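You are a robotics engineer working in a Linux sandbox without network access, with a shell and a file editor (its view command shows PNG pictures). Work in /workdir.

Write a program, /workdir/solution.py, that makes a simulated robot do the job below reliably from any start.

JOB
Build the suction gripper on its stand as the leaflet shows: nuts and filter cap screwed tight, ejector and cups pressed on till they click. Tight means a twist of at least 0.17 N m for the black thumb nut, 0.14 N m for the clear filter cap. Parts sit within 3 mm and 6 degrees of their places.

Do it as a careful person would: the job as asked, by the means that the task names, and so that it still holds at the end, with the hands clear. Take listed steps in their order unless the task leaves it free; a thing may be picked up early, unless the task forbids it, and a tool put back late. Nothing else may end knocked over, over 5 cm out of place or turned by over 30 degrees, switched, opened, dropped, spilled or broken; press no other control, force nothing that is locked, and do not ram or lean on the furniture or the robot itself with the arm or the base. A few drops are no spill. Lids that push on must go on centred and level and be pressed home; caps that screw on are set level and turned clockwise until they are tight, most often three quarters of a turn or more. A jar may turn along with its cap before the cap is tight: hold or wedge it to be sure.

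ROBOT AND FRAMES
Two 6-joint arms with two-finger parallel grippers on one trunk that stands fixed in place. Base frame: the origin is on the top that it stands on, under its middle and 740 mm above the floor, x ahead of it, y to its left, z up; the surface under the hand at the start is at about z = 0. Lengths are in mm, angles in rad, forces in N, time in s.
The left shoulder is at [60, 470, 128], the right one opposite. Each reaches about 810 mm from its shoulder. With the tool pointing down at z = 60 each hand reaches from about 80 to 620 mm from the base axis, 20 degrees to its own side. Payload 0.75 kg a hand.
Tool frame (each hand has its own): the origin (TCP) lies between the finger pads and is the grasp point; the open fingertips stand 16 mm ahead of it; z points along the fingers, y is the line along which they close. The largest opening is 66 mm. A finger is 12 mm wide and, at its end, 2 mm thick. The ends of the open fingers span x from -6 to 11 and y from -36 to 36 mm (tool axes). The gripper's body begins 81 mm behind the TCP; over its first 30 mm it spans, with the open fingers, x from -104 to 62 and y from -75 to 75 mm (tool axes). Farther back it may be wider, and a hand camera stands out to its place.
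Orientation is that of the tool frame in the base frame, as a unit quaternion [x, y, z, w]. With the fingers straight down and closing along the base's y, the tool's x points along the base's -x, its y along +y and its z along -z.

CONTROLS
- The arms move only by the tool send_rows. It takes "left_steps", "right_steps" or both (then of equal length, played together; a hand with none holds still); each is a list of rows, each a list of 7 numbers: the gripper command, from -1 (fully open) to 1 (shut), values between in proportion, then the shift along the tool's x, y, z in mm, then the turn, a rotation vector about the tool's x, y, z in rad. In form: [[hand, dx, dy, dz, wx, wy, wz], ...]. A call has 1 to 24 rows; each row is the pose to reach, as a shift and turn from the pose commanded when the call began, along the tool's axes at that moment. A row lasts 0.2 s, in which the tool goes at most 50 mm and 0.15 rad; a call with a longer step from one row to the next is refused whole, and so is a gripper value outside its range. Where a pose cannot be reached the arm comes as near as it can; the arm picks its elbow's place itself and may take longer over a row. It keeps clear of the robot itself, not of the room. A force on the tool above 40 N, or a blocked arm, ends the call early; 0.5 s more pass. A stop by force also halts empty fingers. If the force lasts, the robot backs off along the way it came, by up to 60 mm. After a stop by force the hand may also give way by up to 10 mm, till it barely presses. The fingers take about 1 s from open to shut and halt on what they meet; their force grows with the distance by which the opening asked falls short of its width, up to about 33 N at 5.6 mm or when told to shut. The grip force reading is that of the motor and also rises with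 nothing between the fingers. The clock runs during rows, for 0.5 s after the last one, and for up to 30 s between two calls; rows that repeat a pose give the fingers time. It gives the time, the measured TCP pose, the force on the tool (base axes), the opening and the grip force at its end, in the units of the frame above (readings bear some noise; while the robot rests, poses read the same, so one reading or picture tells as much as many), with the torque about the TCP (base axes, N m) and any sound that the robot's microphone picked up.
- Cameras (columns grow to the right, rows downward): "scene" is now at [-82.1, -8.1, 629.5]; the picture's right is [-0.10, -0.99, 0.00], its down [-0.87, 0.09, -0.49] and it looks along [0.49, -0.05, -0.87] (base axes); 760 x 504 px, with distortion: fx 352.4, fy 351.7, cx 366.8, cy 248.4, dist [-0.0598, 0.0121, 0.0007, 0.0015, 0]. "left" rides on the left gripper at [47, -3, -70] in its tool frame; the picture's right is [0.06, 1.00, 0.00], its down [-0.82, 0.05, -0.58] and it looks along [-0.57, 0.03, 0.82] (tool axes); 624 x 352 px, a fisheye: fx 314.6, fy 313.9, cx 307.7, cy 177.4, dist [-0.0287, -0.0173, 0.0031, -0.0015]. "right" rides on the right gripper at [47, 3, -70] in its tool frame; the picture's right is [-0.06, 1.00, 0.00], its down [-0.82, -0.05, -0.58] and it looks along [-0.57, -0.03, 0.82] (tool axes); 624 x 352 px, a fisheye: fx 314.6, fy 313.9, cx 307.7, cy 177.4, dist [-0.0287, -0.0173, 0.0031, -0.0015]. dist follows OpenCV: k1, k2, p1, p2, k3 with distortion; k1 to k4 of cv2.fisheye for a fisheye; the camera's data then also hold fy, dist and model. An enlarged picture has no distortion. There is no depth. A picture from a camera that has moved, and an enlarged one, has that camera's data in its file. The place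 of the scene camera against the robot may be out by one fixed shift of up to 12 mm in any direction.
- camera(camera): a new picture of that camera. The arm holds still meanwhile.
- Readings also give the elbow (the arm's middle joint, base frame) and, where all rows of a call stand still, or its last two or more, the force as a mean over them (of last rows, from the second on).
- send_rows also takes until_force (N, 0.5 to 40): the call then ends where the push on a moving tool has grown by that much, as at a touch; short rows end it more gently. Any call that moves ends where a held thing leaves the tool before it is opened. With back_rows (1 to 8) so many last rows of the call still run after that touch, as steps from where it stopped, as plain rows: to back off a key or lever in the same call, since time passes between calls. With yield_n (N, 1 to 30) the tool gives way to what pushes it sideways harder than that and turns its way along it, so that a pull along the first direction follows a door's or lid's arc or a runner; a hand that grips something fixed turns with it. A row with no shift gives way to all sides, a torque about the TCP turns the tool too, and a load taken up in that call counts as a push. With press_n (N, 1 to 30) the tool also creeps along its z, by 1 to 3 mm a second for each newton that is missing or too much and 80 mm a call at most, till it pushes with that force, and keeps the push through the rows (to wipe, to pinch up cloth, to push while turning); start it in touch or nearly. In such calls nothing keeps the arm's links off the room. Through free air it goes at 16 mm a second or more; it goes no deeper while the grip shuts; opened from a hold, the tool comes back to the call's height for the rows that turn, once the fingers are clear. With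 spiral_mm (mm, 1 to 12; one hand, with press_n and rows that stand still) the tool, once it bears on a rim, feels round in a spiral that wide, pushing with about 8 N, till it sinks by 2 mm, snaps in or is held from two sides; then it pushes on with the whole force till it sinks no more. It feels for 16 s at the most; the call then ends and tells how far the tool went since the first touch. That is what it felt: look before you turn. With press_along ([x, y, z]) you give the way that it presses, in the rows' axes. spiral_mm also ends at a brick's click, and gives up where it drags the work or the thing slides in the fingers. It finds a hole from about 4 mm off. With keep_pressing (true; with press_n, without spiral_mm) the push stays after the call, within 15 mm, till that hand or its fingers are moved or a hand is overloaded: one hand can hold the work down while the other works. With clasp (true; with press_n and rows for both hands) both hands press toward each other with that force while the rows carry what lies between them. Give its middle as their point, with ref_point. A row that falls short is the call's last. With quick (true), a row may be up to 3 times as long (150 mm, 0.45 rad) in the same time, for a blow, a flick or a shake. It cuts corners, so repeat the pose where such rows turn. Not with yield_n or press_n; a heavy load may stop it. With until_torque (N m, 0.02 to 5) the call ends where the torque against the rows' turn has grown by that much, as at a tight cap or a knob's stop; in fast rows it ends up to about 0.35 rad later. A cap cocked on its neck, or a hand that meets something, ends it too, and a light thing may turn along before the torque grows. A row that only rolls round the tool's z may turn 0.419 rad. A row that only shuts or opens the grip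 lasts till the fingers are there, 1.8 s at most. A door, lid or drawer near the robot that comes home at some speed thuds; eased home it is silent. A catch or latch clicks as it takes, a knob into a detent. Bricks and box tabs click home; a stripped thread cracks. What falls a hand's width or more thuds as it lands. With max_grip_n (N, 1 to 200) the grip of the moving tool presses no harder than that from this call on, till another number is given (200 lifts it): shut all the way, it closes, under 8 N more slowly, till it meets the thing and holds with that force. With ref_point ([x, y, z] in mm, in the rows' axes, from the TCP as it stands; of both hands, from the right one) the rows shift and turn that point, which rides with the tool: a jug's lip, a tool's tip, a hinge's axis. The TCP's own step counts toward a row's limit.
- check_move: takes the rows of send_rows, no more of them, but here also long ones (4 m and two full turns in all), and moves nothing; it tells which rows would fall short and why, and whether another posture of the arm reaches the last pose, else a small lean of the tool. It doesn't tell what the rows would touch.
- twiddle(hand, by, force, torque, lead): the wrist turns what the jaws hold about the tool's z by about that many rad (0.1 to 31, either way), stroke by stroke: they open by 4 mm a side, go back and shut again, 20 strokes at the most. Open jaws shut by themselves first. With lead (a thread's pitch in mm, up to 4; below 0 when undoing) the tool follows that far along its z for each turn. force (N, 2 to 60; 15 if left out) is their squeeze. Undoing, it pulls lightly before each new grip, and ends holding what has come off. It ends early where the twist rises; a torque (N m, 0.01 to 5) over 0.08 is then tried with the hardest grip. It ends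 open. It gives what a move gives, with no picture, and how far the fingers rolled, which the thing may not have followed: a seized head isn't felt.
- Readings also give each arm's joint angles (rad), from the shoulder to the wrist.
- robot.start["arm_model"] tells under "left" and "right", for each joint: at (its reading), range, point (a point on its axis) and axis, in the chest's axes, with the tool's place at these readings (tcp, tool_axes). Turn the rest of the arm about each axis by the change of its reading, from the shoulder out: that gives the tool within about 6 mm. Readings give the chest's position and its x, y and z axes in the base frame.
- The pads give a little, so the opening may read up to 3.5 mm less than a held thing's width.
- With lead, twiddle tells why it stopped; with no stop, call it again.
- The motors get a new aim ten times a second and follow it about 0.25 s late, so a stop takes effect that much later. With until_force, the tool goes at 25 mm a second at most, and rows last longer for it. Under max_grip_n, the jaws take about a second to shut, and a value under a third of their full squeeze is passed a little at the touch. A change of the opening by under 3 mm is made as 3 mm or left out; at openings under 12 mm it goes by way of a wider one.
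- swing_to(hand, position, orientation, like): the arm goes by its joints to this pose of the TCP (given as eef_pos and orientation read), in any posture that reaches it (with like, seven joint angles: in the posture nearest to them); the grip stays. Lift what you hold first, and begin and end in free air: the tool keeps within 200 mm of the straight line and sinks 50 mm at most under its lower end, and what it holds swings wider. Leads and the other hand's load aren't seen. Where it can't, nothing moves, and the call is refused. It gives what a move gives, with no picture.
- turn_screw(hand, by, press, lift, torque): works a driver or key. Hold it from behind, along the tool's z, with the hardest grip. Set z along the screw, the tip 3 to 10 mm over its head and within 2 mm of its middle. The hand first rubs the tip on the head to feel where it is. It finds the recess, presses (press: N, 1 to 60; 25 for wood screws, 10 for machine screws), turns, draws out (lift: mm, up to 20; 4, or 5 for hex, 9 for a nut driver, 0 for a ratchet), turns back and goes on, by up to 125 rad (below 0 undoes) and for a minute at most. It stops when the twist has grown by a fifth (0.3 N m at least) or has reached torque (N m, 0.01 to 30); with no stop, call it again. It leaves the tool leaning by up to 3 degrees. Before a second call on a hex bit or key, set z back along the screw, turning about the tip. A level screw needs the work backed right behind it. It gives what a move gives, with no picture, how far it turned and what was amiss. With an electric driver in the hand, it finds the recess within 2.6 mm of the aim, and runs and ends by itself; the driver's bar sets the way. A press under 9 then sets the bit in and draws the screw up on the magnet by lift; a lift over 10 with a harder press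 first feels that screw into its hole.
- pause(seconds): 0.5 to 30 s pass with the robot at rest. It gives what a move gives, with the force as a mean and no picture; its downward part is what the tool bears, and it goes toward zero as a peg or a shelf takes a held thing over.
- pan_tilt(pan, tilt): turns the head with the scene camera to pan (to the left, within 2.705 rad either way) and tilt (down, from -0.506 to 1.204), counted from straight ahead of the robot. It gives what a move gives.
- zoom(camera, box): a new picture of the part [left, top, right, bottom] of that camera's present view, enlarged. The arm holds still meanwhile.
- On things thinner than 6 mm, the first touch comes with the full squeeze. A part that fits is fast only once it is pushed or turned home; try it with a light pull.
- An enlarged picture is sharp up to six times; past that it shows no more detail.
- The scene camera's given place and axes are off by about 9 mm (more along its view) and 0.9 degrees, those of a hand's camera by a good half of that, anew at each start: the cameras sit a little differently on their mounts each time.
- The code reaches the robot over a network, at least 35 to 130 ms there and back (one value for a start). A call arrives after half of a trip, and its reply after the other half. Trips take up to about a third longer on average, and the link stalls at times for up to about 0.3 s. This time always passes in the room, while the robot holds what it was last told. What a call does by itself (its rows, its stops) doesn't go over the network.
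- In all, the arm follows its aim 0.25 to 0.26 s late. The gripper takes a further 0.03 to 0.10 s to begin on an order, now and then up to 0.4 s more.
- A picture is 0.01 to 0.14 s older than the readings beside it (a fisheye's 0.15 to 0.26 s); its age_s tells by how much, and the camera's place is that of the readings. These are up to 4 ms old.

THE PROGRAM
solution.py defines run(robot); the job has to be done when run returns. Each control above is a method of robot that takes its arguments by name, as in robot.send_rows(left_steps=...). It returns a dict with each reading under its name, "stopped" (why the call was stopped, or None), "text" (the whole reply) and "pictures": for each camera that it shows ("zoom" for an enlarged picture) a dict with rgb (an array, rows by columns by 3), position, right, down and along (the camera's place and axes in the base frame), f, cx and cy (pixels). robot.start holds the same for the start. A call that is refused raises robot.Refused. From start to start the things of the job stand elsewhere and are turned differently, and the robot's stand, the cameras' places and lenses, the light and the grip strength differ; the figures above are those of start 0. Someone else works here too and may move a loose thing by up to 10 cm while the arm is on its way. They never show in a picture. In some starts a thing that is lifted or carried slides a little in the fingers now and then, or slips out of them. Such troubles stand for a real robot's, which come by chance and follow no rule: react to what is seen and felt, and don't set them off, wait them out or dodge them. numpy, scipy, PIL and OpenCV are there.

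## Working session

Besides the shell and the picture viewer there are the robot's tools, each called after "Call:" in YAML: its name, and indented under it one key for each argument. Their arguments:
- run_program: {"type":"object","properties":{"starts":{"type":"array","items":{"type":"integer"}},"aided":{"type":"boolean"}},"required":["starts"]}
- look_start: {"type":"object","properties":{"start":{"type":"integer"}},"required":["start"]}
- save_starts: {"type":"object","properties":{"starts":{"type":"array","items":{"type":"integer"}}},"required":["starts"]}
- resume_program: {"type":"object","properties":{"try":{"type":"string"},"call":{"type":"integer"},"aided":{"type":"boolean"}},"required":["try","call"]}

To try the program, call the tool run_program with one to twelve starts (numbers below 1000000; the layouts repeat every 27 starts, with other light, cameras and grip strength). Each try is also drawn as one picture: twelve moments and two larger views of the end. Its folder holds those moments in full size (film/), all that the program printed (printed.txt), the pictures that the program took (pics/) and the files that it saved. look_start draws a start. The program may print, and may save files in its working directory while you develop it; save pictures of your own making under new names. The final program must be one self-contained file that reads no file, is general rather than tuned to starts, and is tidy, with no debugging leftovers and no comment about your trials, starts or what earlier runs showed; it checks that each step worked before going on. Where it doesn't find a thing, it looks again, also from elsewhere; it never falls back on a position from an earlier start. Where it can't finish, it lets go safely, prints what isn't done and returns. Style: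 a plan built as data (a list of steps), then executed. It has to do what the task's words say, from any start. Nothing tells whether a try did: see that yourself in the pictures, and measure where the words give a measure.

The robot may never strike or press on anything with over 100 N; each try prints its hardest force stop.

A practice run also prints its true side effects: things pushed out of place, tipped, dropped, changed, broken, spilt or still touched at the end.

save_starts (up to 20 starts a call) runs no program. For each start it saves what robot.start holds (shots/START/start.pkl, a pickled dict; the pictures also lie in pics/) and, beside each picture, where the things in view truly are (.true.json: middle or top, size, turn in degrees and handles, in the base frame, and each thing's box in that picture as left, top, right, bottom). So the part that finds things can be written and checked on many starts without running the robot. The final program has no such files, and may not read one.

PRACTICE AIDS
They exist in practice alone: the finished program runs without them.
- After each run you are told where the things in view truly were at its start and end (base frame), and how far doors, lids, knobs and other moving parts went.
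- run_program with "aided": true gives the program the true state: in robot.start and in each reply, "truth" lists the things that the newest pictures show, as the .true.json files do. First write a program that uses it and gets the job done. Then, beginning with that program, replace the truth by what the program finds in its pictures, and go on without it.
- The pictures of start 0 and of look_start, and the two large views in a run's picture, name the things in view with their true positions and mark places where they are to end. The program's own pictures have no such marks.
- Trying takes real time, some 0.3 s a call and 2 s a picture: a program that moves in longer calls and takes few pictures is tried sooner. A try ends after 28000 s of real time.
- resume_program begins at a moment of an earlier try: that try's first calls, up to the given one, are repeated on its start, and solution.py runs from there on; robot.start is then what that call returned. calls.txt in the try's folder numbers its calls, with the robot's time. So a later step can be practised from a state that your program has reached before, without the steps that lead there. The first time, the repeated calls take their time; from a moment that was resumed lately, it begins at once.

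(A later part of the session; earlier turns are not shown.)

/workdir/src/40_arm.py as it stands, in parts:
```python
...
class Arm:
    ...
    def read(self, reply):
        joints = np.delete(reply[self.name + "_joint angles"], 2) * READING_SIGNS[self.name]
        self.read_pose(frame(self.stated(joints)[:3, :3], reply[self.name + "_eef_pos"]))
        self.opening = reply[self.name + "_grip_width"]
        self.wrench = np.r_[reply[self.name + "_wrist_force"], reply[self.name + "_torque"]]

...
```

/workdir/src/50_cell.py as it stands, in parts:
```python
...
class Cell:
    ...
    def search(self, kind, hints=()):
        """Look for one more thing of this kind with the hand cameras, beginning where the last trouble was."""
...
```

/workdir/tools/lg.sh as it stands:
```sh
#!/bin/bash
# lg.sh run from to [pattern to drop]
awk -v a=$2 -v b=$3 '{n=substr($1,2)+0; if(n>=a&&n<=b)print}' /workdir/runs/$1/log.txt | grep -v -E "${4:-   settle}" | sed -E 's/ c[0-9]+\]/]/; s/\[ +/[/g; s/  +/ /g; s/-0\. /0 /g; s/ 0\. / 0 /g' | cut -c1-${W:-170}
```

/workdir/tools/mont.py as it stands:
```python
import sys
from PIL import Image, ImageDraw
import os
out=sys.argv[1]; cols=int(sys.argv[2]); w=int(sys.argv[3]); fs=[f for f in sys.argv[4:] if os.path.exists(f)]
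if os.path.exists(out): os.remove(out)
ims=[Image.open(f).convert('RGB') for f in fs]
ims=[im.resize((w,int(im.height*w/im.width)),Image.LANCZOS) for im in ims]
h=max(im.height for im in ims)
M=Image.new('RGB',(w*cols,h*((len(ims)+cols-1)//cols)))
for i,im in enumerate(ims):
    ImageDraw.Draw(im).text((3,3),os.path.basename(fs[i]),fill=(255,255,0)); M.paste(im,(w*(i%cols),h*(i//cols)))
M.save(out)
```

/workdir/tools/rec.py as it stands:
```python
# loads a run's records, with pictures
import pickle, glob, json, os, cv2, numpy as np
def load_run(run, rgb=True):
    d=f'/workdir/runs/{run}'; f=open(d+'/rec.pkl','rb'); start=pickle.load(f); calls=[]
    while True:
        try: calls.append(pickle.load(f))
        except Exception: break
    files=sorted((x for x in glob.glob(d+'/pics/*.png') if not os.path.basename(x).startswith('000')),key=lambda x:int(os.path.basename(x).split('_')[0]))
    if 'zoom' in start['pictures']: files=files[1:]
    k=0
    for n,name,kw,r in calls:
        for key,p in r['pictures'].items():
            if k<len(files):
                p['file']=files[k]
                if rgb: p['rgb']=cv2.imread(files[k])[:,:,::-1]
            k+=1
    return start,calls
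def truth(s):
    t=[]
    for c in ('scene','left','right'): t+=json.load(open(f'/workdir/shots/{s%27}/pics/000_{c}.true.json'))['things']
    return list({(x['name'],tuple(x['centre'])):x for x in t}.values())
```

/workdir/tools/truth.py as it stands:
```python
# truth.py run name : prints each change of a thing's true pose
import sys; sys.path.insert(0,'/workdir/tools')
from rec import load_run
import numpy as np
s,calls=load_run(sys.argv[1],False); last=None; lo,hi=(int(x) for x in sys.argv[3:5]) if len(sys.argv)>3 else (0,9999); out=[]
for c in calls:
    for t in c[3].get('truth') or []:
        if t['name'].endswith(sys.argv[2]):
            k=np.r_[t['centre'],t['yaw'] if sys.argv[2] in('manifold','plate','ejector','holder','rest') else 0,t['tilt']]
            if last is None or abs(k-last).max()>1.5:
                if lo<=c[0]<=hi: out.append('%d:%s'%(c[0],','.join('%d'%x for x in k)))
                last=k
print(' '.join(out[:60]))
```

```bash
cd /workdir; tools/lg.sh 035_start58 676 760 "   settle|localise|  move" | head -70; python3 tools/truth.py 035_start58 manifold 600 900
```

```text
[676 1159s] STEP 19 press on cup 4
[676 1159s] plan left cup 10.57 [122. 117. 13.] [90. 230. 10.] w 21 tilts [45, 47]
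[680 1173s] refind cup [0.79] [0.9 1.3 0.4 0.1 0.3 0 ] TRUE+0.3,-1.3,+0.1/t180~179
[683 1178s] refind cup [0.77] [-0.2 0.4 0.4 0.1 -0.1 0 ] TRUE+0.5,-1.8,-0.3/t180~179
[686 1182s] refind cup [0.77] [0.3 -0.2 0 0. 0.1 0 ] TRUE+0.2,-1.6,-0.3/t180~179
[687 1185s] at grip [-1.6 0.4 -0.3 0.4 0.1 -0.3]
[688 1187s] shut 16.60 [-2.1 1. -1.1 0.2 -0.1 -0.2]
[689 1187s] refind cup [0.44, 0.49] [0.9 0.4 -7.2 1.5 2.7 0 ] TRUE-1.8,-0.9,+6.3/t180~176
[693 1195s] sketch lost 0.65 [69.4 69.4 53.4]
[693 1195s] refind cup [0.41, 0.43, 0.28] [-1.7 -1.7 -0.6 -1.3 1.3 -0.6] TRUE+5.4,+5.2,+1.5/t91~86
[695 1199s] lower 4.50 [-0.2 0.5 -4. 0.1 0.1 -0.1] [0.4 0 1.3]
[696 1200s] lower 9.00 [0.4 -0.2 -8.9 0.1 -0.1 0 ] [0.4 0.7 1.1]
[697 1201s] lower 13.50 [0.7 -1.7 -10.9 -0.5 0 0.3] [1.4 2. 8.7]
[698 1202s] lower 18.00 [-0.3 -3.2 -13.5 -0.9 0.4 0.2] [0.5 2. 12.5]
[702 1207s] refind cup [0.45] [7.3 5. 3.2 -1.3 1.2 -0.3] TRUE+2.5,+1.7,-3.7/t88~86
[702 1207s] rival 0.69 [3.2 3.1 -3.2] 0.04 TRUE-0.7,-1.4,-0.5/t88~87
[702 1207s] plan left cup 2.73 [89. 223. 10.] final w 21 tilts [43, 45]
[704 1213s] refind cup [0.7] [-0.8 1.3 0.1 0.2 -0.2 -0.3] TRUE+0.1,-2.8,-0.6/t88~88
[707 1217s] refind cup [0.8] [-0.1 0 0.7 0.2 -0.2 0.3] TRUE+0.2,-2.7,-1.3/t88~88
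[708 1220s] at grip [-1.7 0.2 1.1 -0.1 0 0.1]
[709 1222s] shut 17.90 [-5.4 3.5 0.6 0.6 0.2 0 ]
[710 1222s] refind cup [0.34, 0.48] [2.2 1.5 -5.2 6.2 -6. -0.4] TRUE-2.4,-3.8,+3.6/t88~97
[714 1231s] refind cup [0.39, 0.32, 0.23] [-0.3 -1.4 -0.7 -0.7 -3.1 -0.1] TRUE+6.7,+1.5,+1.0/t9~3
[714 1231s] line up [1.7 0.7 30.6 0.2 -3.4 0 ] TRUE+6.1,+1.4,+1.0/t9~3
[716 1234s] refind cup [0.46] [0.5 1.6 0.4 -1.3 1.4 0 ] TRUE+7.1,-0.2,+1.7/t12~1
[716 1234s] line up [0.2 1.1 17.9 -1. 1.5 0 ] TRUE+6.4,-0.3,+1.7/t12~1
[719 1239s] follow cup 1.01 [100.1] 20.00
[719 1239s] line up [1. 0 15. -0.2 0 0 ] TRUE+6.0,-0.0,+1.6/t11~0
[720 1241s] lower 4.50 [-1.2 0.5 -3.8 0.1 0.1 -0.1] [0.1 -1. 0.6]
[721 1242s] lower 9.00 [-0.8 -0.3 -7.8 0 0.1 -0.1] [0.9 -0.6 4.4]
[722 1243s] lower 13.50 [-1.1 -0.7 -8.2 -0.5 0.4 -0.1] [1.8 -0.1 7.2]
[724 1244s] follow cup 0.63 [103.3] [0.1 0.7 0.4 2. 0.3 0 ] 19.80
[724 1244s] seen cup [-0.2 -0.2 5.7 1.5 0.7 0 ] TRUE+6.0,-0.4,+1.9/t11~1
[727 1249s] press 8 [1.8 -0.1 9. ] [-0.2 0.1 0 0 0.2 0 ] 19.50 
[728 1251s] press 12 [-1.4 0 12.6] [0 0 0 0.1 -0.1 0.2] 19.50 
[729 1253s] press 16 [0.9 -0.6 16.3] [0. 0.1 -0.1 0 0.2 0 ] 19.50 
[730 1255s] press 20 [1.4 0 14.4] [3.9 0.4 -6.7 0.7 0.1 0.6] 19.20 
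[731 1256s] press 24 [1.2 -1.6 24.3] [0.4 0.1 -0.3 -0.1 -0.1 0.1] 19.20 
[732 1258s] press 28 [2.7 -2.2 27.6] [0.5 0.1 -0.2 -0.2 -0.1 0.1] 19.20 
[733 1260s] press 32 [-1.9 1.3 29.2] [2. 0.4 -1.4 0 0 0.5] 19.20 
[734 1262s] press 0 [2.4 -1.9 0.6] [0.1 0 -0.5 -0.1 0.2 0.1] 19.20 
[735 1262s] sketch lost 0.14 [15.6 21.9 46.9]
[735 1262s] refind cup [0.16, 0.32, 0.46] [-0.1 -0.3 5.7 -1.2 35.5 1.3] TRUE+4.7,+0.3,-0.6/t48~36
[735 1262s] seen cup [-2.2 0 4.8 0.4 36.6 0 ] TRUE+4.1,+0.2,-0.6/t48~36
[737 1266s] follow cup 0.87 [96.4] [0.4 0 -0.3 -0.1 -1.8 0 ] 19.20
[737 1266s] line up [-3.3 1.6 14.9 1.4 35. 0 ] TRUE+4.4,-1.3,-0.9/t47~35
[741 1273s] follow cup 0.94 [96.4] 19.20
[741 1273s] line up [0.2 -1. 17.6 -0.6 -0.1 0 ] TRUE-82.2,+26.9,+2.9/t12~0
[742 1274s] lower 4.50 [-1.2 0.4 -3.7 0 -0.1 -0.1] [0.1 -0.4 0.9]
[743 1276s] lower 9.00 [-1. 0.5 -7.9 -0.1 -0.1 0 ] [0.7 0.1 1. ]
[744 1277s] lower 13.50 [-0.9 0.6 -16.1 0.5 0 -0.3] [1.5 -0.5 1.4]
[745 1278s] lower 18.00 [-0.9 0.8 -19.7 0.3 -0.1 -0.4] [0.8 -0.2 0.8]
[746 1279s] lower 22.50 [-0.7 0 -23.6 0.3 -0.1 -0.3] [0.2 0 1.2]
[748 1280s] follow cup 0.91 [93.7] 19.20
[748 1280s] seen cup [-2.2 2.7 -11.5 0.9 0.3 0 ] TRUE-82.9,+25.6,+3.1/t13~1
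[750 1283s] refind cup [0.48] [-0.1 0 -0.1 0.6 -0.3 0 ] TRUE+6.0,+0.1,+2.9/t12~0
[750 1283s] line up [-1.2 1.5 24.7 0.7 -0.5 0 ] TRUE-81.7,+27.0,+2.9/t12~0
[754 1290s] follow cup 0.97 [95.5] 19.20
[754 1290s] line up [1. -0.7 16.2 -0.3 -0.1 0 ] TRUE-82.1,+26.0,+3.4/t12~0
[757 1296s] follow cup 0.97 [98.2] 19.20
[757 1296s] line up [0.4 -0.1 14.4 0 0.1 0 ] TRUE-82.5,+26.5,+3.2/t13~0
[758 1297s] lower 4.50 [-1.5 0.2 -5.5 0 0 0 ] [-1.1 0.7 0.1]
[759 1298s] lower 9.00 [-1.4 0.2 -10. 0.1 0.1 -0.5] [-0.3 -0.5 1. ]
[760 1300s] lower 13.50 [-1.1 -0.3 -14. 0.1 0.1 -0.4] [0.1 0.3 1.1]
736:195,30,61,-90,2 738:282,2,23,-85,0
```

```bash
cd /workdir; tools/lg.sh 035_start60 663 730 "   settle|localise|  move" | head -60; python3 tools/truth.py 035_start60 manifold 600 800; tools/lg.sh 035_start59 660 690 "   settle|localise|  move"; python3 tools/truth.py 035_start59 manifold 600 800
```

```text
[663 1136s] STEP 18 press on cup 3
[663 1136s] plan right cup 6.79 [313. -130. 10.] [160. -70. 10.] w 21 tilts [17, 17]
[666 1147s] refind cup [0.63] [0.3 -0.2 -0.5 0.5 -0.1 -0.4] TRUE+1.1,+0.2,+0.0/t88~87
[669 1152s] refind cup [0.79] [0.2 -0.6 -0.3 -0.1 0 0.1] TRUE+0.9,+0.8,+0.4/t88~87
[670 1154s] at grip [1.8 -0.2 0.4 -0.2 0 -0.6]
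[671 1156s] shut 17.00 [4.8 -0.5 0.4 0.2 -0.2 -0.8]
[672 1156s] refind cup [0.37, 0.38, 0.41] [-0.5 0.6 1.8 -0.3 0 1.3] TRUE+1.3,-0.2,-1.5/t88~87
[677 1166s] follow cup 0.89 [92.1] 16.20
[679 1170s] lower 4.50 [0. -0.6 -4.9 0 -0.1 -0.1] [-0.2 -0.1 1.1]
[680 1171s] lower 9.00 [0.4 -0.4 -6. 0.1 0 0 ] [-0.7 0 8.8]
[684 1176s] refind cup [0.77] [-1.7 1.3 0.2 0.1 0 0.7] TRUE+2.2,-0.5,-0.6/t88~88
[684 1176s] plan right cup 2.64 [148. -78. 11.] final w 21 tilts [43, 45]
[687 1184s] refind cup [0.65] [1. -3.5 -0.2 0 0 -0.5] TRUE+1.2,+3.0,-0.4/t88~88
[689 1186s] refind cup [0.77] [0.1 -0.9 -0.2 -0.4 0.4 0 ] TRUE+1.1,+3.9,-0.2/t88~87
[690 1189s] at grip [1. 1.9 1.2 -0.3 -0.3 -0.2]
[691 1191s] shut 17.50 [-1.4 2.8 1.1 0 -0.1 0.3]
[692 1191s] refind cup [0.36, 0.42, 0.41] [1.3 2.2 -1.6 4.7 -4.7 -1.7] TRUE-0.1,+1.0,+1.3/t88~94
[696 1202s] refind cup [0.32, 0.38, 0.33] [-0.1 1.7 -0.2 1.3 0.8 0 ] TRUE-2.4,-2.1,+1.5/t6~1
[696 1202s] line up [-6.4 3.4 36. 0.8 1. 0 ] TRUE-3.0,-2.3,+1.5/t6~1
[700 1210s] refind cup [0.55] [0.7 -0.7 0 0 0.1 0 ] TRUE-3.8,-0.7,+1.1/t7~0
[700 1210s] line up [0.2 -0.1 19.4 0.1 0.2 0 ] TRUE-4.4,-0.9,+1.1/t7~0
[704 1217s] follow cup 0.99 [97.5] 19.80
[704 1217s] line up [-0.7 -0.2 13.6 -0.1 0 0. ] TRUE-4.5,-0.8,+1.0/t7~0
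[705 1219s] lower 4.50 [0.4 -0.5 -3.8 0 -0.1 0 ] [-0.3 0.7 0.5]
[706 1220s] lower 9.00 [0.8 0.1 -6.3 0.2 -0.3 0 ] [-0.8 0.2 2.7]
[707 1222s] lower 13.50 [2.4 1.3 -8.3 0.4 -0.7 0.3] [-1.5 -1. 5.8]
[708 1223s] lower 18.00 [2.9 1.2 -8.9 0.6 -1. 0.4] [-1.8 -2.6 8. ]
[710 1224s] follow cup 0.78 [94.6] [1.9 -0.1 -0.2 -1.6 -0.4 0 ] 20.00
[710 1224s] seen cup [4.4 1.4 4.2 -1.3 -1.5 0 ] TRUE-6.2,-1.7,+2.4/t11~1
[712 1227s] follow cup 0.94 [94.6] 20.00
[712 1227s] line up [5.4 0.5 18.1 -1.7 -1.4 0 ] TRUE-6.2,-1.0,+2.5/t11~2
[716 1234s] follow cup 0.99 [100.3] 20.00
[716 1234s] line up [0.3 -0.3 17.2 0.2 -0.1 0 ] TRUE-6.4,-0.7,+1.3/t10~0
[717 1236s] lower 4.50 [0.6 0 -4.6 0.2 0 0 ] [0.4 0.8 0.9]
[718 1237s] lower 9.00 [0.8 -0.1 -9.3 0.1 0 -0.1] [0.4 2.2 0.5]
[719 1238s] lower 13.50 [1.2 0.4 -10.6 0.3 -0.3 -0.1] [-0.3 0.2 3.7]
[720 1239s] lower 18.00 [2.2 1. -11.2 0.7 -0.8 0 ] [0.2 -0.4 6.2]
[722 1240s] follow cup 0.96 [97.5] 20.00
[722 1240s] seen cup [2.5 0.8 5.5 0.8 -0.9 0 ] TRUE-6.4,-0.7,+2.1/t11~1
[725 1244s] press 8 [-0.3 -1.5 9.9] [-0.1 0.2 -1.6 0.1 0.2 0 ] 19.20 
[726 1246s] press 12 [0.7 0.6 10.3] [0. -0.2 -0.1 -0.2 -0.1 0 ] 19.20 
[727 1248s] press 16 [-0.2 -0.7 15.7] [0.1 0.1 -1. -0.1 0 0.2] 19.20 
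[728 1250s] press 20 [0.6 0.4 18.8] [0. -0.2 -0.2 0 0.1 -0.2] 19.20 
[729 1252s] press 24 [0.3 0.7 22.9] [0.1 -0.1 -0.3 0.2 0.1 0 ] 19.20 
[730 1254s] press 28 [-0.4 0.9 26.6] [-0.6 -0.1 -0.9 -0.2 0 0. ] 19.20 
735:295,27,58,-90,4 737:295,29,51,-90,0 760:295,28,53,-90,2 762:383,22,23,-91,0
[660 1157s] press 12 [1.3 -0.4 10.5] [-0.2 -0.3 -1.3 -0.1 -0.1 0.3] 19.00 
[661 1159s] press 16 [-1.9 1.7 16.1] [0.4 0.1 -0.6 0.3 0 -0.2] 19.00 
[662 1161s] TEXT send_rows heard: snap
[662 1161s] press 20 [2.1 1.8 16.9] [-0.4 -0.3 -4.1 -0.3 0 -0.1] 19.00 SNAP
[663 1163s] press 0 [-0.8 -1. 0.7] [-0.1 0.3 0 -0.1 0.1 0.1] 19.00 SNAP
[665 1167s] STEP 17 press on cup 2
[665 1167s] plan right cup 4.24 [404. -137. 10.] final w 21 tilts [35, 53]
[667 1173s] refind cup [0.66] [1.3 0.8 -0.4 0 0 -0.8] TRUE-0.2,-1.3,-0.1/t88~88
[670 1178s] refind cup [0.81] [0.5 -0.1 0.5 0.1 0 -0.1] TRUE-0.7,-1.2,-0.6/t88~88
[671 1180s] at grip [0.9 -0.4 1.7 -0.2 0.1 -0.5]
[672 1182s] shut 16.50 [0.5 0 1. 0.1 0.1 -0.4]
[673 1182s] refind cup [0.39, 0.4, 0.47] [-2.2 3.1 -2.7 8.1 0.2 -0.9] TRUE+2.0,-3.2,+2.6/t88~96
[675 1187s] STOPPED send_rows stopped in row 5 (right hand): the held thing left the tool; the commanded pose is now the measured one
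[675 1187s] TEXT send_rows stopped in row 5 (right hand): the held thing left the tool; the commanded pose is now the measured one
[675 1187s] TROUBLE the cup slipped out of the fingers 
[685 1192s] survey [('leaflet', 0.94, [577.0, 56.0, 132.0]), ('wide tray', 1.01, [259.0, -310.0, 9.0]), ('long tray', 1.0, [385.0, -297.0, 7.0]), ('cup', 0.68, [146.0, -2
[685 1192s] STEP 17 press on cup 2
[685 1192s] plan left cup 2.52 [288. 48. 85.] final w 21 tilts [3, 7]
[688 1201s] refind cup [0.59] [-9.5 -0.1 -0.1 0.8 1.7 0.2] TRUE+1.3,-0.8,+10.8/t3~9
[688 1201s] plan left cup 2.51 [279. 48. 85.] final w 21 tilts [2, 7]
[690 1204s] refind cup [0.7] [-0.5 -2.2 0.2 2.5 1.4 0.4] TRUE+1.8,+1.4,+10.6/t3~8
698:293,-10,79,-80,20 699:306,102,68,92,23 700:302,96,68,97,25 702:296,98,53,98,15 704:295,100,52,97,15 706:295,101,51,96,13 709:295,102,49,95,13 715:297,102,49,94,13 724:299,97,54,86,15 726:310,96,61,88,20 727:307,101,54,88,17 728:306,102,52,88,16 730:304,105,49,85,12 731:306,107,48,86,12 734:308,109,48,86,12 737:307,107,48,85,12 739:309,108,49,85,12 742:311,107,49,85,14 745:307,108,48,85,12 763:309,108,49,85,12 764:316,113,49,86,21 767:308,114,47,87,12 788:314,114,49,87,17 791:308,114,47,87,12
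```

```bash
cd /workdir; ls runs/035_start58/dbg | awk -F_ '$1>=704 && $1<=741' | tr '\n' ' '; cd runs; python3 ../tools/mont.py /tmp/a.png 3 600 035_start58/dbg/0710* 035_start58/dbg/0714* 035_start58/dbg/0719* 035_start58/dbg/0735* 035_start60/dbg/0692* 035_start60/dbg/0696* 035_start60/dbg/0700* 035_start60/dbg/0722* 035_start60/dbg/0689*; cd ..; diff /tmp/src_031/50_cell.py src/50_cell.py | head -120
```

```text
0704_cup.jpg 0707_cup.jpg 0710_cup.jpg 0714_cup.jpg 0716_cup.jpg 0719_held.jpg 0724_held.jpg 0735_cup.jpg 0737_held.jpg 0741_held.jpg 133a134
>         known, reach = self.bench.bodies([thing]), thing.shape.radius + 30
136,137c137,141
<                 known, reach = self.bench.bodies([thing]), thing.shape.radius + 30
<                 for rival in self.bench.candidates(view, thing.kind, known, thing.middle, reach, rare):
---
>                 rivals = self.bench.candidates(view, thing.kind, known, thing.middle, reach, rare)
>                 if rare:
>                     rivals.append(leaning := Thing(thing.kind, start))
>                     leaning.score = pursue(view, leaning, [thing.kind.leaning], np.eye(3), known, 0) - 0.08
>                 for rival in rivals:
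166c170
<         """Take the thing as planned. Returns False, with nothing taken, if it lies otherwise than was thought."""
---
>         """Grip the thing as planned. Returns False, with nothing gripped, if it lies otherwise than was thought."""
176c180
<         height = min(thing.skin[:, 2].max() - planned[2, 3] + 25, 42)
---
>         height = min(thing.skin[:, 2].max() - planned[2, 3] + FINGERTIPS + 9, 42)
190,191c194,195
<         reply = arm.set_opening(0, max_grip_n=thing.kind.squeeze)
<         note('  shut', arm.opening, reply[arm.name + '_grip_force'], deg6(gap(arm.pose(), tool)))  #DEV
---
>         arm.set_opening(0, max_grip_n=thing.kind.squeeze)
>         note('  shut', arm.opening, deg6(gap(arm.pose(), tool)))  #DEV
198d201
<         arm.glide(raised(arm.pose(), HOVER), 12)
201,202c204,205
<     def let_go(self, arm, rise):
<         """Open the fingers as far as there is room, and rise."""
---
>     def let_go(self, arm, rest):
>         """Open the fingers as far as there is room and rise, leaving the part to rest at this pose."""
204c207
<         part.pose = arm.pose() @ arm.hold
---
>         part.pose = rest
206c209
<         arm.glide(raised(arm.pose(), rise), 10)
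---
>         arm.rise(HOVER, 10)
216,217c219,220
<         self.let_go(arm, HOVER)
<         part.pose = frame(part.kind.like(destination, part.pose)[:3, :3], np.r_[part.pose[:2, 3], destination[2, 3]])
---
>         pose = arm.pose() @ arm.hold
>         self.let_go(arm, frame(part.kind.like(destination, pose)[:3, :3], np.r_[pose[:2, 3], destination[2, 3]]))
237c240
<                 arm.glide(raised(pose, rises[0]), 12)
---
>                 arm.rise(rises[0])
256c259
<                     self.let_go(arm, HOVER)
---
>                     self.let_go(arm, arm.pose() @ arm.hold)
259,260c262,263
<         """Look for a thing of this kind with the hand cameras, beginning where the last trouble was."""
<         bench, relief = self.bench, self.bench.relief()
---
>         """Look for one more thing of this kind with the hand cameras, beginning where the last trouble was."""
>         bench, relief, known = self.bench, self.bench.relief(), len(self.bench.named(kind.name))
276c279
<                 if bench.loose(kind.name):
---
>                 if len(bench.named(kind.name)) > known:
278c281,282
<         raise Trouble(f"no {kind.name} is to be seen")
---
>         if not bench.loose(kind.name):
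>             raise Trouble(f"no {kind.name} is to be seen")
```

View /tmp/a.png

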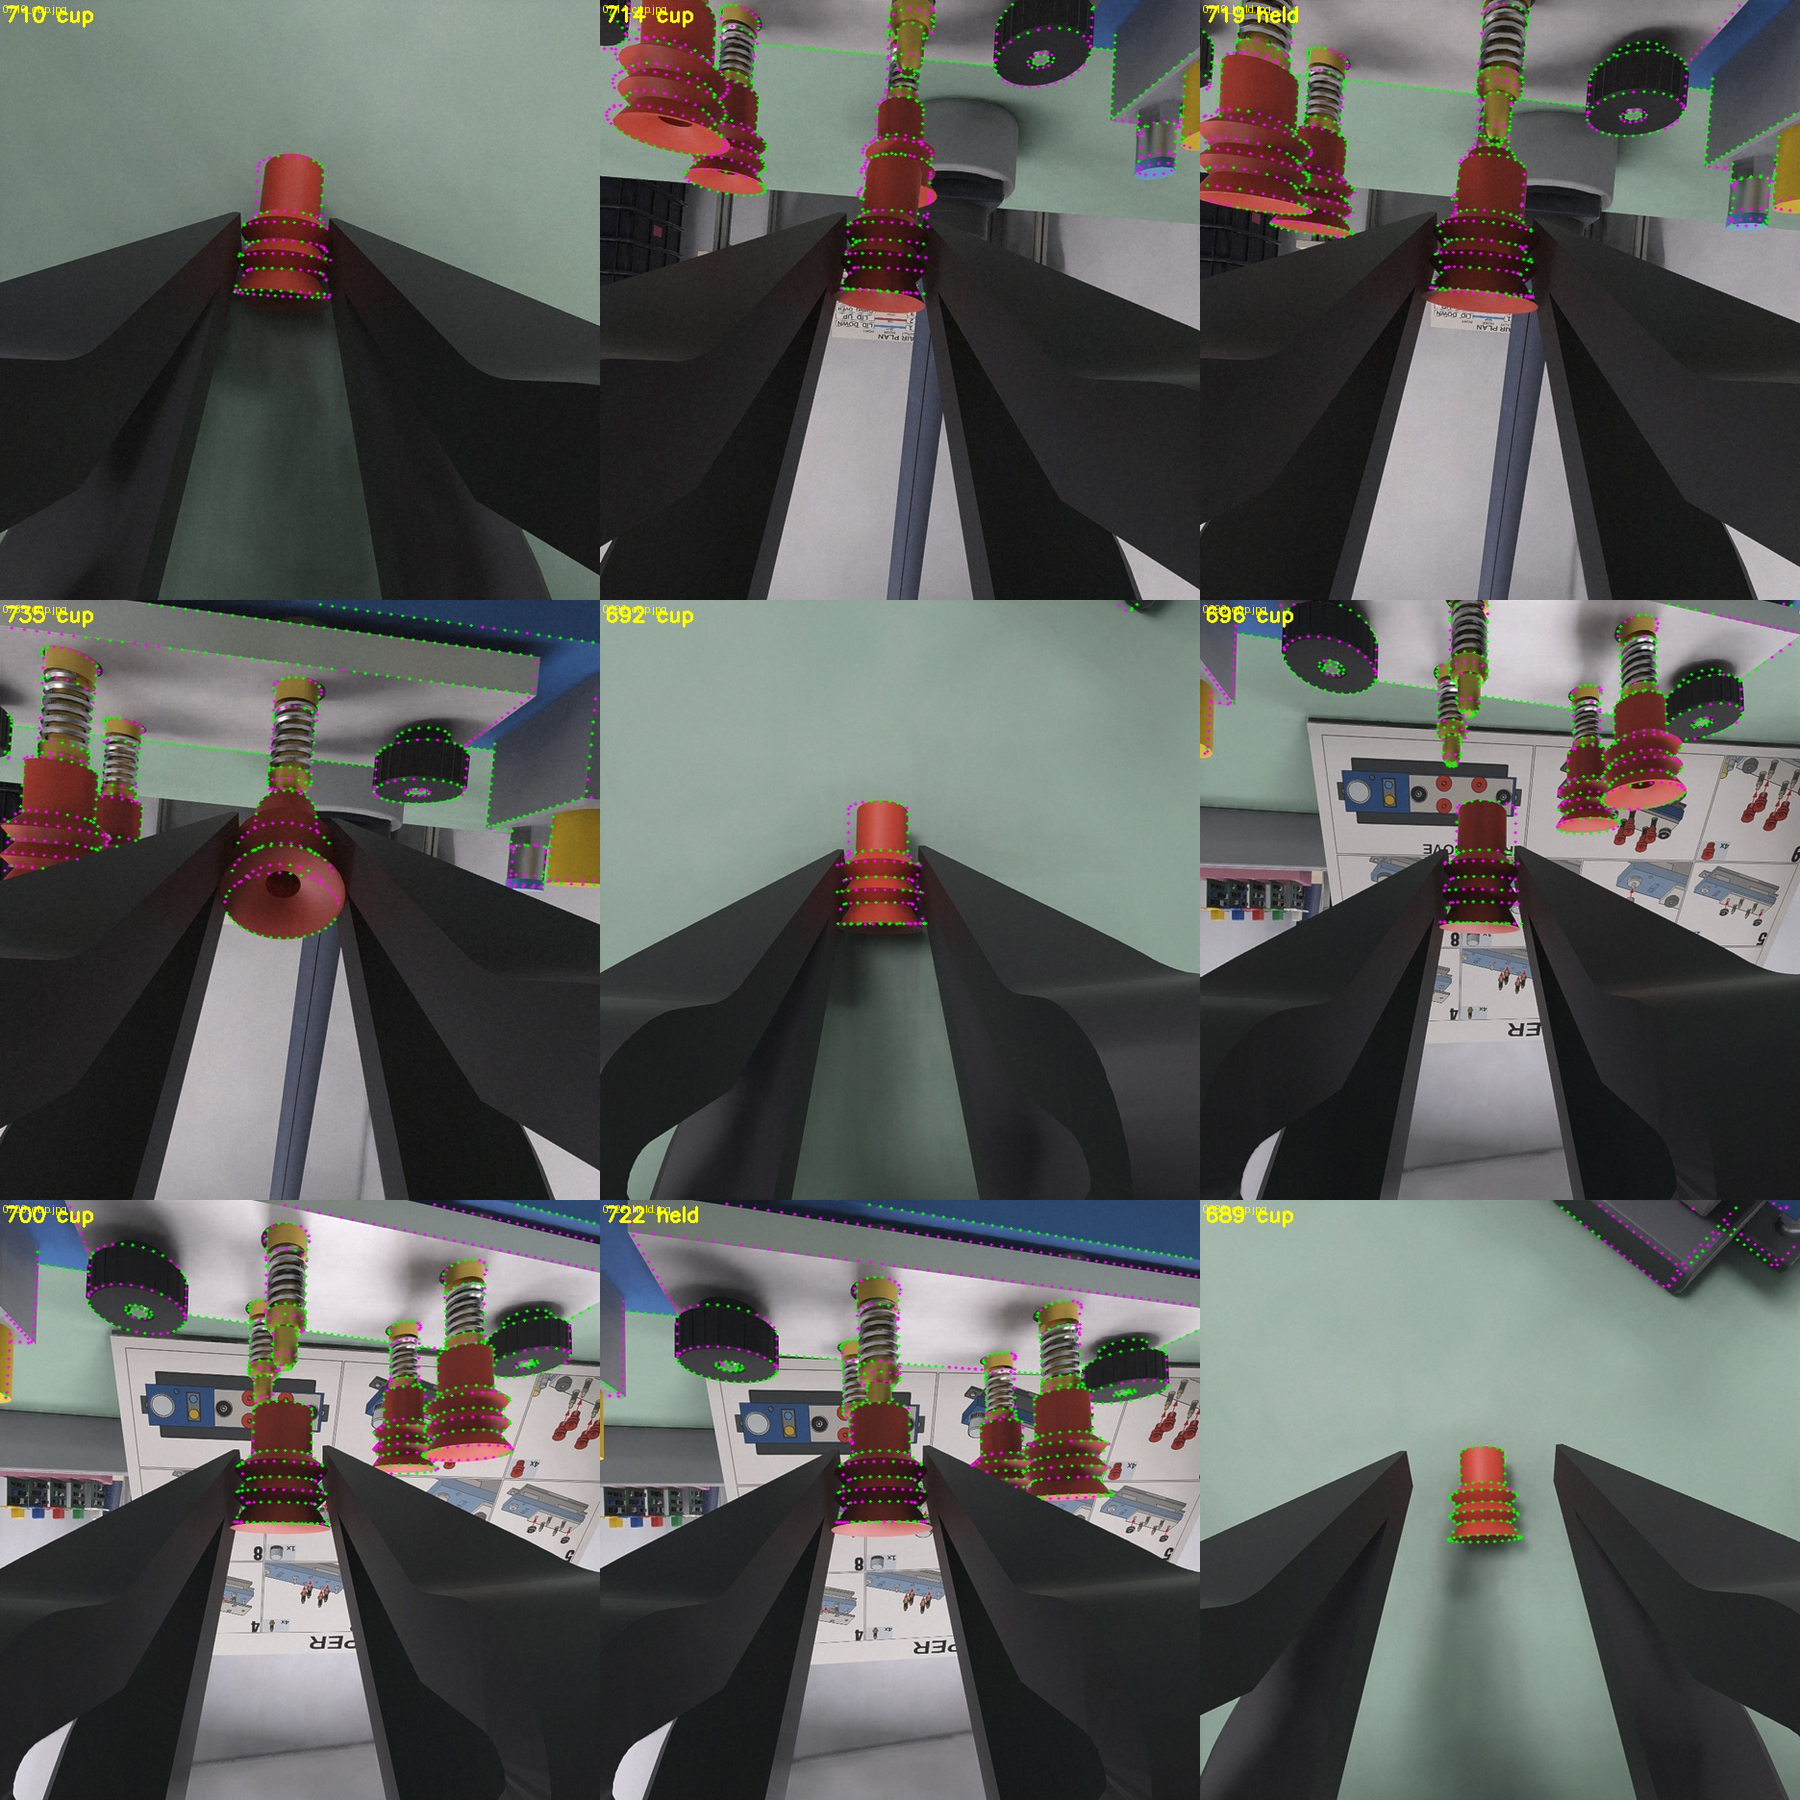

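```bash
cd /workdir; sed -n 186,200p /tmp/src_031/50_cell.py; cat tools/st.py | head -40; ls runs | tr '\n' ' '; cat > tools/cups.py <<'EOF'
import sys,glob,re
for run in sorted(glob.glob('/workdir/runs/'+sys.argv[1])):
    L=open(run+'/log.txt').read().split('\n'); out=[]; on=False; cur=None; last=None; seen=0
    for l in L:
        if 'STEP' in l: on='cup' in l
        if not on: continue
        if ' plan ' in l: cur=re.search(r'tilts \[(.*)\]',l).group(1).replace(', ','/'); first=True; last=None
        if ' shut ' in l: cur+=' s'+l.split('shut')[1].split()[0][:4]
        if 'line up' in l: last=re.search(r'TRUE(\S+)',l)
        if ' lower ' in l and last and first: out.append(cur+' '+last.group(1)); first=False
    print(run[-7:],' | '.join(out[:5]))
EOF
python3 tools/cups.py '031*'; python3 tools/cups.py '035*'
```

```text
                break
            arm.settle(raised(tool, height), within=1.0)
        arm.glide(tool)
        note('  at grip', deg6(gap(arm.pose(), tool)))  #DEV
        reply = arm.set_opening(0, max_grip_n=thing.kind.squeeze)
        note('  shut', arm.opening, reply[arm.name + '_grip_force'], deg6(gap(arm.pose(), tool)))  #DEV
        if not move.hold.width - 8 < arm.opening < move.hold.width + 4:
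            self.failures.append(planned)
            arm.set_opening(opening)
            raise Trouble(f"the fingers didn't close on the {thing.kind.name} as they should")
        arm.take(thing, move.hold.point, move.grip[:3, 1])
        self.measure(arm, arm.look(CLOSE))
        arm.glide(raised(arm.pose(), HOVER), 12)
        return True

import re,sys,glob,collections,numpy as np
# per insertion: the sequence of events
runs=[r for a in sys.argv[2:] for r in sorted(glob.glob('/workdir/runs/'+a))]; kind=sys.argv[1]
for r in runs:
    out=[];cur=None
    for l in open(r+'/log.txt'):
        l=re.sub(r'\[ +','[',l)
        if 'STEP' in l and 'screw' not in l and re.search(kind+r'( \d)?( plate| on the stand)?$',l.strip()): cur=[l.split()[0][1:]]; out.append(cur); continue
        if 'STEP' in l: cur=None
        if cur is None: continue
        g=re.search(r'seen \w+ \[([^\]]*)\] ?(TRUE\S*)?',l)
        if g:
            v=np.array(g[1].split(),float); t=re.findall(r'[-+]?[\d.]+',g[2]) if g[2] else None
            cur.append('h%.0f'%v[2]+('(%.0f)'%(v[2]+float(t[2])) if t and abs(float(t[2]))>1.5 else '')+('b%.0f'%np.hypot(*v[:2]) if np.hypot(*v[:2])>2.5 else '')+('t%.0f'%np.hypot(*v[3:5]) if np.hypot(*v[3:5])>3 else ''))
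        g=re.search(r'circle \w+ (\d) (\S+)',l)
        if g: cur.append('o'+g[1]+('!' if float(g[2])<-2 else ''))
        if 'SNAP' in l and 'press 0' not in l: cur.append('SNAP'+l.split('press')[1].split()[0])
        if 'press 0' in l and 'SNAP' not in l: cur.append('P')
        if 'TROUBLE' in l: cur.append('TROUBLE')
        if 'passed its limit' in l and 'STOPPED' in l: cur.append('FORCE')
        g=re.search(r'seated \w+ \[([^\]]*)\] ?(TRUE\S*)?',l)
        if g: cur.append('=%.0f'%float(g[1].split()[2])+(' '+g[2].split('/')[1].split('~')[0] if g[2] else ''))
    print(r[-11:],' | '.join(' '.join(c) for c in out)[:330])
013_start0 013_start1 013_start11 013_start12 013_start13 013_start2 013_start3 013_start4 013_start5 013_start6 013_start8 013_start9 014_start0 014_start3 015_start0 016_start3 017_start3 018_start3 019_start3 020_start0 020_start3 020_start4 020_start5 021_start5 022_start5 023_start5 024_start5 025_start5 026_start5 027_start5 028_start5 030_start28 030_start32 031_start27 031_start29 031_start30 031_start31 031_start33 031_start34 031_start35 031_start36 031_start37 031_start38 031_start39 031_start40 032_start30 033_start57 033_start67 034_start67 035_start54 035_start55 035_start56 035_start58 035_start59 035_start60 035_start61 035_start62 035_start63 035_start64 035_start65 035_start66 start27 43/45 s16.8 -1.2,+0.1,-0.4/t0~0 | 35/53 s16.5 +0.1,+1.1,+0.1/t1~0 | 43/45 s17.3 -1.4,-1.1,+0.3/t0~0 | 43/45 s17.6 -0.5,+0.1,-1.0/t0~0
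start29 43/45 s17.4 -0.7,-1.1,+0.3/t0~0 | 28/60 s17.2 -0.2,-0.6,-0.5/t1~0 | 28/60 s17.2 -0.9,+0.5,+0.4/t1~0 | 43/45 s16.9 -0.6,-0.5,-1.3/t0~0
start30 43/45 s16.2 -0.3,-0.9,-0.3/t0~0 | 36/53 s16.1 -0.0,-0.2,-0.7/t0~0 | 35/52 s16.4 +0.4,-1.5,-0.8/t0~0 | 43/45 s16.1 +0.3,-0.3,-2.2/t1~0
start31 43/45 s17.7 +0.3,-0.5,-0.8/t0~0 | 43/45 s17.3 -0.3,-0.4,-0.4/t0~0 | 28/60 s16.7 +1.9,-1.4,-0.8/t0~0 | 43/45 s18.4 +0.4,+1.1,-0.4/t0~0
start33 43/45 s16.1 -0.0,-1.0,-1.0/t0~0 | 36/53 s17.1 +0.8,-0.7,-0.6/t0~0 | 43/45 s17.5 +0.8,-0.6,-0.9/t0~0 | 43/45 s17.5 +0.7,-1.1,-0.9/t0~0
start34 
start35 
start36 43/45 s17.3 +0.6,-0.1,-0.5/t0~0 | 43/45 s16.7 +0.3,+0.1,-1.4/t1~0 | 35/52 s17.2 -0.4,-0.2,-2.1/t0~0 | 43/45 s16.3 +0.9,-0.1,-0.9/t0~0
start37 43/45 s17.2 -0.3,+0.2,-1.3/t1~0 | 43/45 s16.8 -0.6,-1.1,-0.6/t1~0 | 28/60 s16.2 -0.9,-0.9,-0.5/t0~0 | 43/45 s16.4 +0.6,-0.6,-0.0/t1~0
start38 0/0 s16.0 -1.2,-0.0,+0.2/t0~0 | 43/45 s16.9 -0.1,-0.1,-0.5/t1~0 | 43/45 s16.4 -0.7,+0.1,+0.3/t0~0 | 43/45 s17.3 +0.1,+0.5,-1.6/t1~0
start39 43/45 s16.6 +0.5,-1.3,-0.9/t0~0 | 36/53 s17.2 +0.2,-0.7,-1.1/t0~0 | 28/60 s17.2 +0.3,-0.2,-1.0/t1~0 | 43/45 s17.0 -0.1,-0.3,-0.9/t0~0
start40 
start54 43/45 s16.8 -0.4,-1.1,-0.1/t0~0 | 36/53 s16.8 +0.4,-0.2,-0.6/t1~0 | 43/45 s16.8 -0.6,+0.2,-0.3/t0~0 | 10/15 s18.7 -1.9,-36.7,+1.5/t12~0
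start55 43/45 s16.5 -0.9,+0.5,+0.2/t0~0 | 42/45 s16.5 +0.1,-0.3,-0.1/t0~0 | 28/60 s14.2 +0.0,-0.9,+0.1/t0~0 | 43/45 s17.4 +0.4,-0.3,-1.9/t1~0
start56 43/45 s17.5 +1.2,+0.5,-0.1/t0~0 | 28/60 s16.0 +0.1,+0.3,-0.7/t0~0 | 28/60 s16.4 +0.7,-1.8,-2.1/t1~0 | 43/45 s16.9 +1.1,-0.7,-0.5/t1~0
start58 43/45 s15.9 +0.1,-0.2,-0.8/t0~0 | 43/45 s16.9 -0.4,-0.0,+0.1/t0~0 | 28/60 s16.6 +0.6,-1.4,-0.2/t0~0 | 43/45 s17.9 +6.0,-0.0,+1.6/t11~0 | 0/0 s16.4 -88.2,+27.4,+1.4/t2~0
start59 43/45 s16.8 +0.6,-0.0,+0.1/t0~0 | 2/7 s16.7 -0.2,-124.9,+0.5/t7~0 | 43/45 s16.8 -9.5,-150.5,-1.5/t1~0 | 35/53 s16.2 -7.9,-149.7,-0.9/t2~0 | 35/53 s16.0 -10.9,-152.5,+0.4/t1~0
start60 43/45 s16.5 -2.6,-1.0,+1.1/t4~0 | 36/53 s17.0 +0.5,-0.9,-0.5/t1~0 | 43/45 s17.5 -4.5,-0.8,+1.0/t7~0 | 0/0 s16.2 -88.3,+6.0,+1.3/t2~0 | 0/0 s16.5 -87.9,+6.6,+0.8/t1~0
start61 43/45 s17.4 +0.1,+0.6,+0.2/t1~0 | 0/0 s15.4 -0.9,-0.4,-0.5/t0~0 | 28/60 s16.8 +0.6,-1.6,+0.1/t2~0 | 43/45 s16.0 -1.4,+0.5,-0.8/t0~0 | 35/53 s16.8 -1.2,+0.3,-1.3/t1~0
start62 43/45 s17.1 -0.3,-0.5,+0.1/t1~0 | 6/7 s16.1 +6.3,-119.6,-0.9/t23~19
start63 43/45 s17.2 +0.3,-0.5,-1.2/t0~0 | 43/45 s16.2 +0.8,-0.1,-0.9/t0~0 | 28/60 s17.5 -0.3,-0.3,-0.9/t1~0 | 43/45 s17.2 +0.9,+0.0,-2.8/t0~0
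start64 43/45 s16.0 -0.1,-1.1,+0.2/t0~0 | 43/45 s15.2 +0.8,-0.6,+0.3/t0~0 | 28/60 s16.4 -0.3,+0.1,+0.2/t0~0 | 43/45 s16.4 -0.6,-0.8,-0.8/t0~0 | 3/0 s14.8 +161.4,-36.5,+57.0/t56~0
start65 
start66 43/45 s16.6 +0.1,-0.1,-1.6/t0~0 | 36/53 s16.8 +0.8,-0.2,-1.2/t0~0 | 28/60 s16.6 -0.2,-0.2,-1.6/t0~0 | 42/45 s17.2 +0.2,-1.4,+0.2/t0~0
```

```bash
cd /workdir; W=150 tools/lg.sh 035_start54 723 775 "   settle|localise|  move|lower" | head -30; python3 tools/truth.py 035_start54 manifold 700 900 | cut -c1-200; echo; W=150 tools/lg.sh 035_start62 717 800 "   settle|localise|  move|lower" | head -40;  python3 tools/truth.py 035_start62 manifold 700 900 | cut -c1-200
```

```text
[723 1223s] STEP 19 press on cup 4
[723 1223s] plan right cup 7.62 [330. -415. 10.] [160. 70. 10.] w 21 tilts [2, 2]
[726 1231s] refind cup [0.75] [-0.8 -1. -0.6 0 -0.2 -0.3] TRUE+1.7,+0.4,+0.1/t88~88
[728 1233s] refind cup [0.86] [-0.3 -0.6 0 0 0.4 0.1] TRUE+2.0,+1.0,+0.2/t88~87
[729 1236s] at grip [0.7 0.4 -0.7 0 0.1 0 ]
[730 1238s] shut 16.80 [-0.6 -0.1 -1.6 -0.1 0.4 0.1]
[731 1238s] refind cup [0.38, 0.36, 0.36] [0.7 1.4 0.8 0.1 -0.3 1.1] TRUE+2.5,-0.8,-0.7/t88~88
[733 1242s] STOPPED send_rows stopped in row 4 (right hand): the held thing left the tool; the commanded pose is now the measured one
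[733 1242s] TEXT send_rows stopped in row 4 (right hand): the held thing left the tool; the commanded pose is now the measured one
[733 1242s] TROUBLE the cup slipped out of the fingers 
[743 1244s] survey [('leaflet', 0.89, [558.0, 80.0, 132.0]), ('wide tray', 1.01, [259.0, -260.0, 9.0]), ('long tray', 1.01, [379.0, -260.0, 7.0]), ('c
[743 1244s] STEP 19 press on cup 4
[743 1244s] plan left cup 2.59 [279. 47. 96.] final w 21 tilts [10, 15]
[746 1253s] refind cup [0.54] [1.7 0 -0.4 1.1 0.8 0.5] TRUE-2.0,+0.5,-0.2/t1~24
[748 1255s] refind cup [0.52] [-0.9 0.8 -1.1 3.6 2.1 1.8] TRUE-1.0,-0.3,+1.0/t1~23
[749 1258s] at grip [-2.7 1.6 -1.8 0.5 0.3 -0.5]
[750 1260s] shut 18.70 [-2.7 1.7 -3.4 0.5 0.3 -0.2]
[751 1260s] refind cup [0.55] [-1.1 0 0.1 -1.4 6.6 0.5] TRUE-0.7,-1.1,+0.9/t1~17
[755 1270s] follow cup 0.53 [66.7 81.6 86.5] [3.4 0.6 0.4 3.3 -13.6 -0.2] 18.70
[755 1270s] line up [5.7 4.7 39. 3.6 -13.5 0 ] TRUE-17.7,-40.9,+1.0/t24~13
[759 1277s] follow cup 0.81 [81.6 81.6 86.5] 18.70
[759 1277s] line up [-0.3 -1.1 19.4 -0.1 0.2 0 ] TRUE-5.9,-33.9,+1.2/t11~0
[763 1285s] follow cup 0.82 [81.6 81.6 89. ] 18.70
[763 1285s] line up [1.6 -0.3 15.6 -0.3 -0.2 0 ] TRUE-3.7,-36.7,+1.0/t11~0
[767 1292s] follow cup 0.80 [81.6 81.6 89. ] 18.70
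[767 1292s] line up [0.8 0.7 15.1 0 -0.1 0 ] TRUE-1.9,-36.7,+1.5/t12~0
[770 1295s] follow cup 0.78 [84. 84. 89.] 18.70
[770 1295s] seen cup [0.5 0.6 15. 0 0 0. ] TRUE-1.6,-35.6,+1.6/t12~0
[771 1301s] circle cup 1 -6.47 [1.1 0.3 5.7]
[775 1305s] refind cup [0.51] [2. 0.8 4.1 -0.4 -0.4 0 ] TRUE+0.2,+0.4,+4.1/t14~0
752:286,31,92,-89,12 753:309,72,77,92,25 754:313,71,88,102,25 756:303,64,69,102,14 757:302,66,69,102,14 758:302,64,68,102,14 760:300,67,67,103,13 761:300,66,67,105,12 764:299,68,67,108,12 765:297,65,6

[717 1237s] STEP 17 press on cup 2
[717 1237s] plan left cup 3.60 [185. -235. 10.] final w 21 tilts [43, 45]
[721 1252s] refind cup [0.65] [1.1 -0.8 -0.5 0.2 0.1 0.2] TRUE-0.0,+0.6,+0.0/t88~87
[725 1260s] refind cup [0.77] [-0.1 0.1 0.7 0.1 0.1 -0.3] TRUE+0.0,+0.5,-0.7/t88~87
[726 1262s] at grip [-2.4 -0.5 -0.2 0.1 0 -0.5]
[727 1264s] shut 16.40 [-0.8 0.5 -1.2 0.3 -0.2 -0.3]
[728 1264s] refind cup [0.45, 0.44, 0.47] [1.7 -0.6 2.3 -0.6 -0.2 -0.3] TRUE-1.3,+0.5,-2.9/t88~88
[731 1274s] STOPPED send_rows stopped in row 7 (left hand): the held thing left the tool; the commanded pose is now the measured one
[731 1274s] TEXT send_rows heard: thud, thud, thud / stopped in row 7 (left hand): the held thing left the tool; the commanded pose is now the measure
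[731 1274s] TROUBLE the cup slipped out of the fingers 
[742 1281s] survey [('leaflet', 0.96, [560.0, 78.0, 133.0]), ('wide tray', 1.01, [259.0, -260.0, 9.0]), ('long tray', 1.0, [379.0, -260.0, 7.0]), ('cu
[742 1281s] STEP 17 press on cup 2
[742 1281s] plan left cup 2.89 [291. 98. 82.] final w 21 tilts [9, 7]
[745 1290s] refind cup [0.55] [-11. -3.2 0.4 -0.2 -0.7 0 ] TRUE-0.0,+1.7,+13.3/t3~15
[745 1290s] plan left cup 2.53 [280. 95. 83.] final w 21 tilts [8, 7]
[748 1298s] refind cup [0.0, 0.22] [0. 0 0. 0 0. 0.] TRUE-0.0,+1.7,+13.3/t3~15
[748 1298s] TROUBLE the cup isn't where it was 
[758 1302s] survey [('leaflet', 0.96, [560.0, 78.0, 133.0]), ('wide tray', 1.01, [259.0, -260.0, 9.0]), ('long tray', 1.0, [379.0, -260.0, 7.0]), ('cu
[758 1302s] STEP 17 press on cup 2
[758 1302s] plan left cup 2.88 [291. 98. 82.] final w 21 tilts [9, 7]
[761 1311s] refind cup [0.52] [-11.7 -3.1 0.2 -0.1 -0.2 0 ] TRUE+0.7,+1.6,+13.7/t3~14
[761 1311s] plan left cup 2.53 [279. 95. 82.] final w 21 tilts [7, 7]
[764 1318s] refind cup [0.25, 0.18] [0. 0 0. 0 0. 0.] TRUE+0.7,+1.6,+13.7/t3~14
[764 1318s] TROUBLE the cup isn't where it was 
[774 1323s] survey [('leaflet', 0.96, [560.0, 78.0, 133.0]), ('wide tray', 1.01, [259.0, -260.0, 9.0]), ('long tray', 1.0, [379.0, -260.0, 7.0]), ('cu
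[774 1323s] STEP 17 press on cup 2
[774 1323s] plan left cup 2.90 [291. 98. 82.] final w 21 tilts [9, 7]
[776 1329s] refind cup [0.59] [-2.9 -2.1 0.1 0.3 -0.2 0.1] TRUE-8.0,+0.7,+13.6/t3~14
[779 1334s] refind cup [0.0, 0.0] [0. 0 0. 0 0. 0.] TRUE-8.0,+0.7,+13.6/t3~14
[779 1334s] TROUBLE the cup isn't where it was 
[790 1340s] survey [('leaflet', 0.96, [560.0, 78.0, 133.0]), ('wide tray', 1.01, [259.0, -260.0, 9.0]), ('long tray', 1.0, [379.0, -260.0, 7.0]), ('cu
[790 1340s] STEP 17 press on cup 2
[790 1340s] plan left cup 2.90 [291. 98. 82.] final w 21 tilts [9, 7]
[792 1346s] refind cup [0.6] [-2.6 -2.3 0.1 0.3 -0.1 0.1] TRUE-8.3,+0.8,+13.5/t3~14
[794 1348s] refind cup [0.0, 0.0] [0. 0 0. 0 0. 0.] TRUE-8.3,+0.8,+13.5/t3~14
[794 1348s] TROUBLE the cup isn't where it was 
817:293,45,82,-80,22 818:309,152,70,85,34 819:296,143,75,111,33 821:291,147,54,112,19 823:289,148,54,113,20 825:293,147,53,112,15 826:291,150,53,113,14 827:289,151,54,114,15 832:286,152,55,115,16 833:
```

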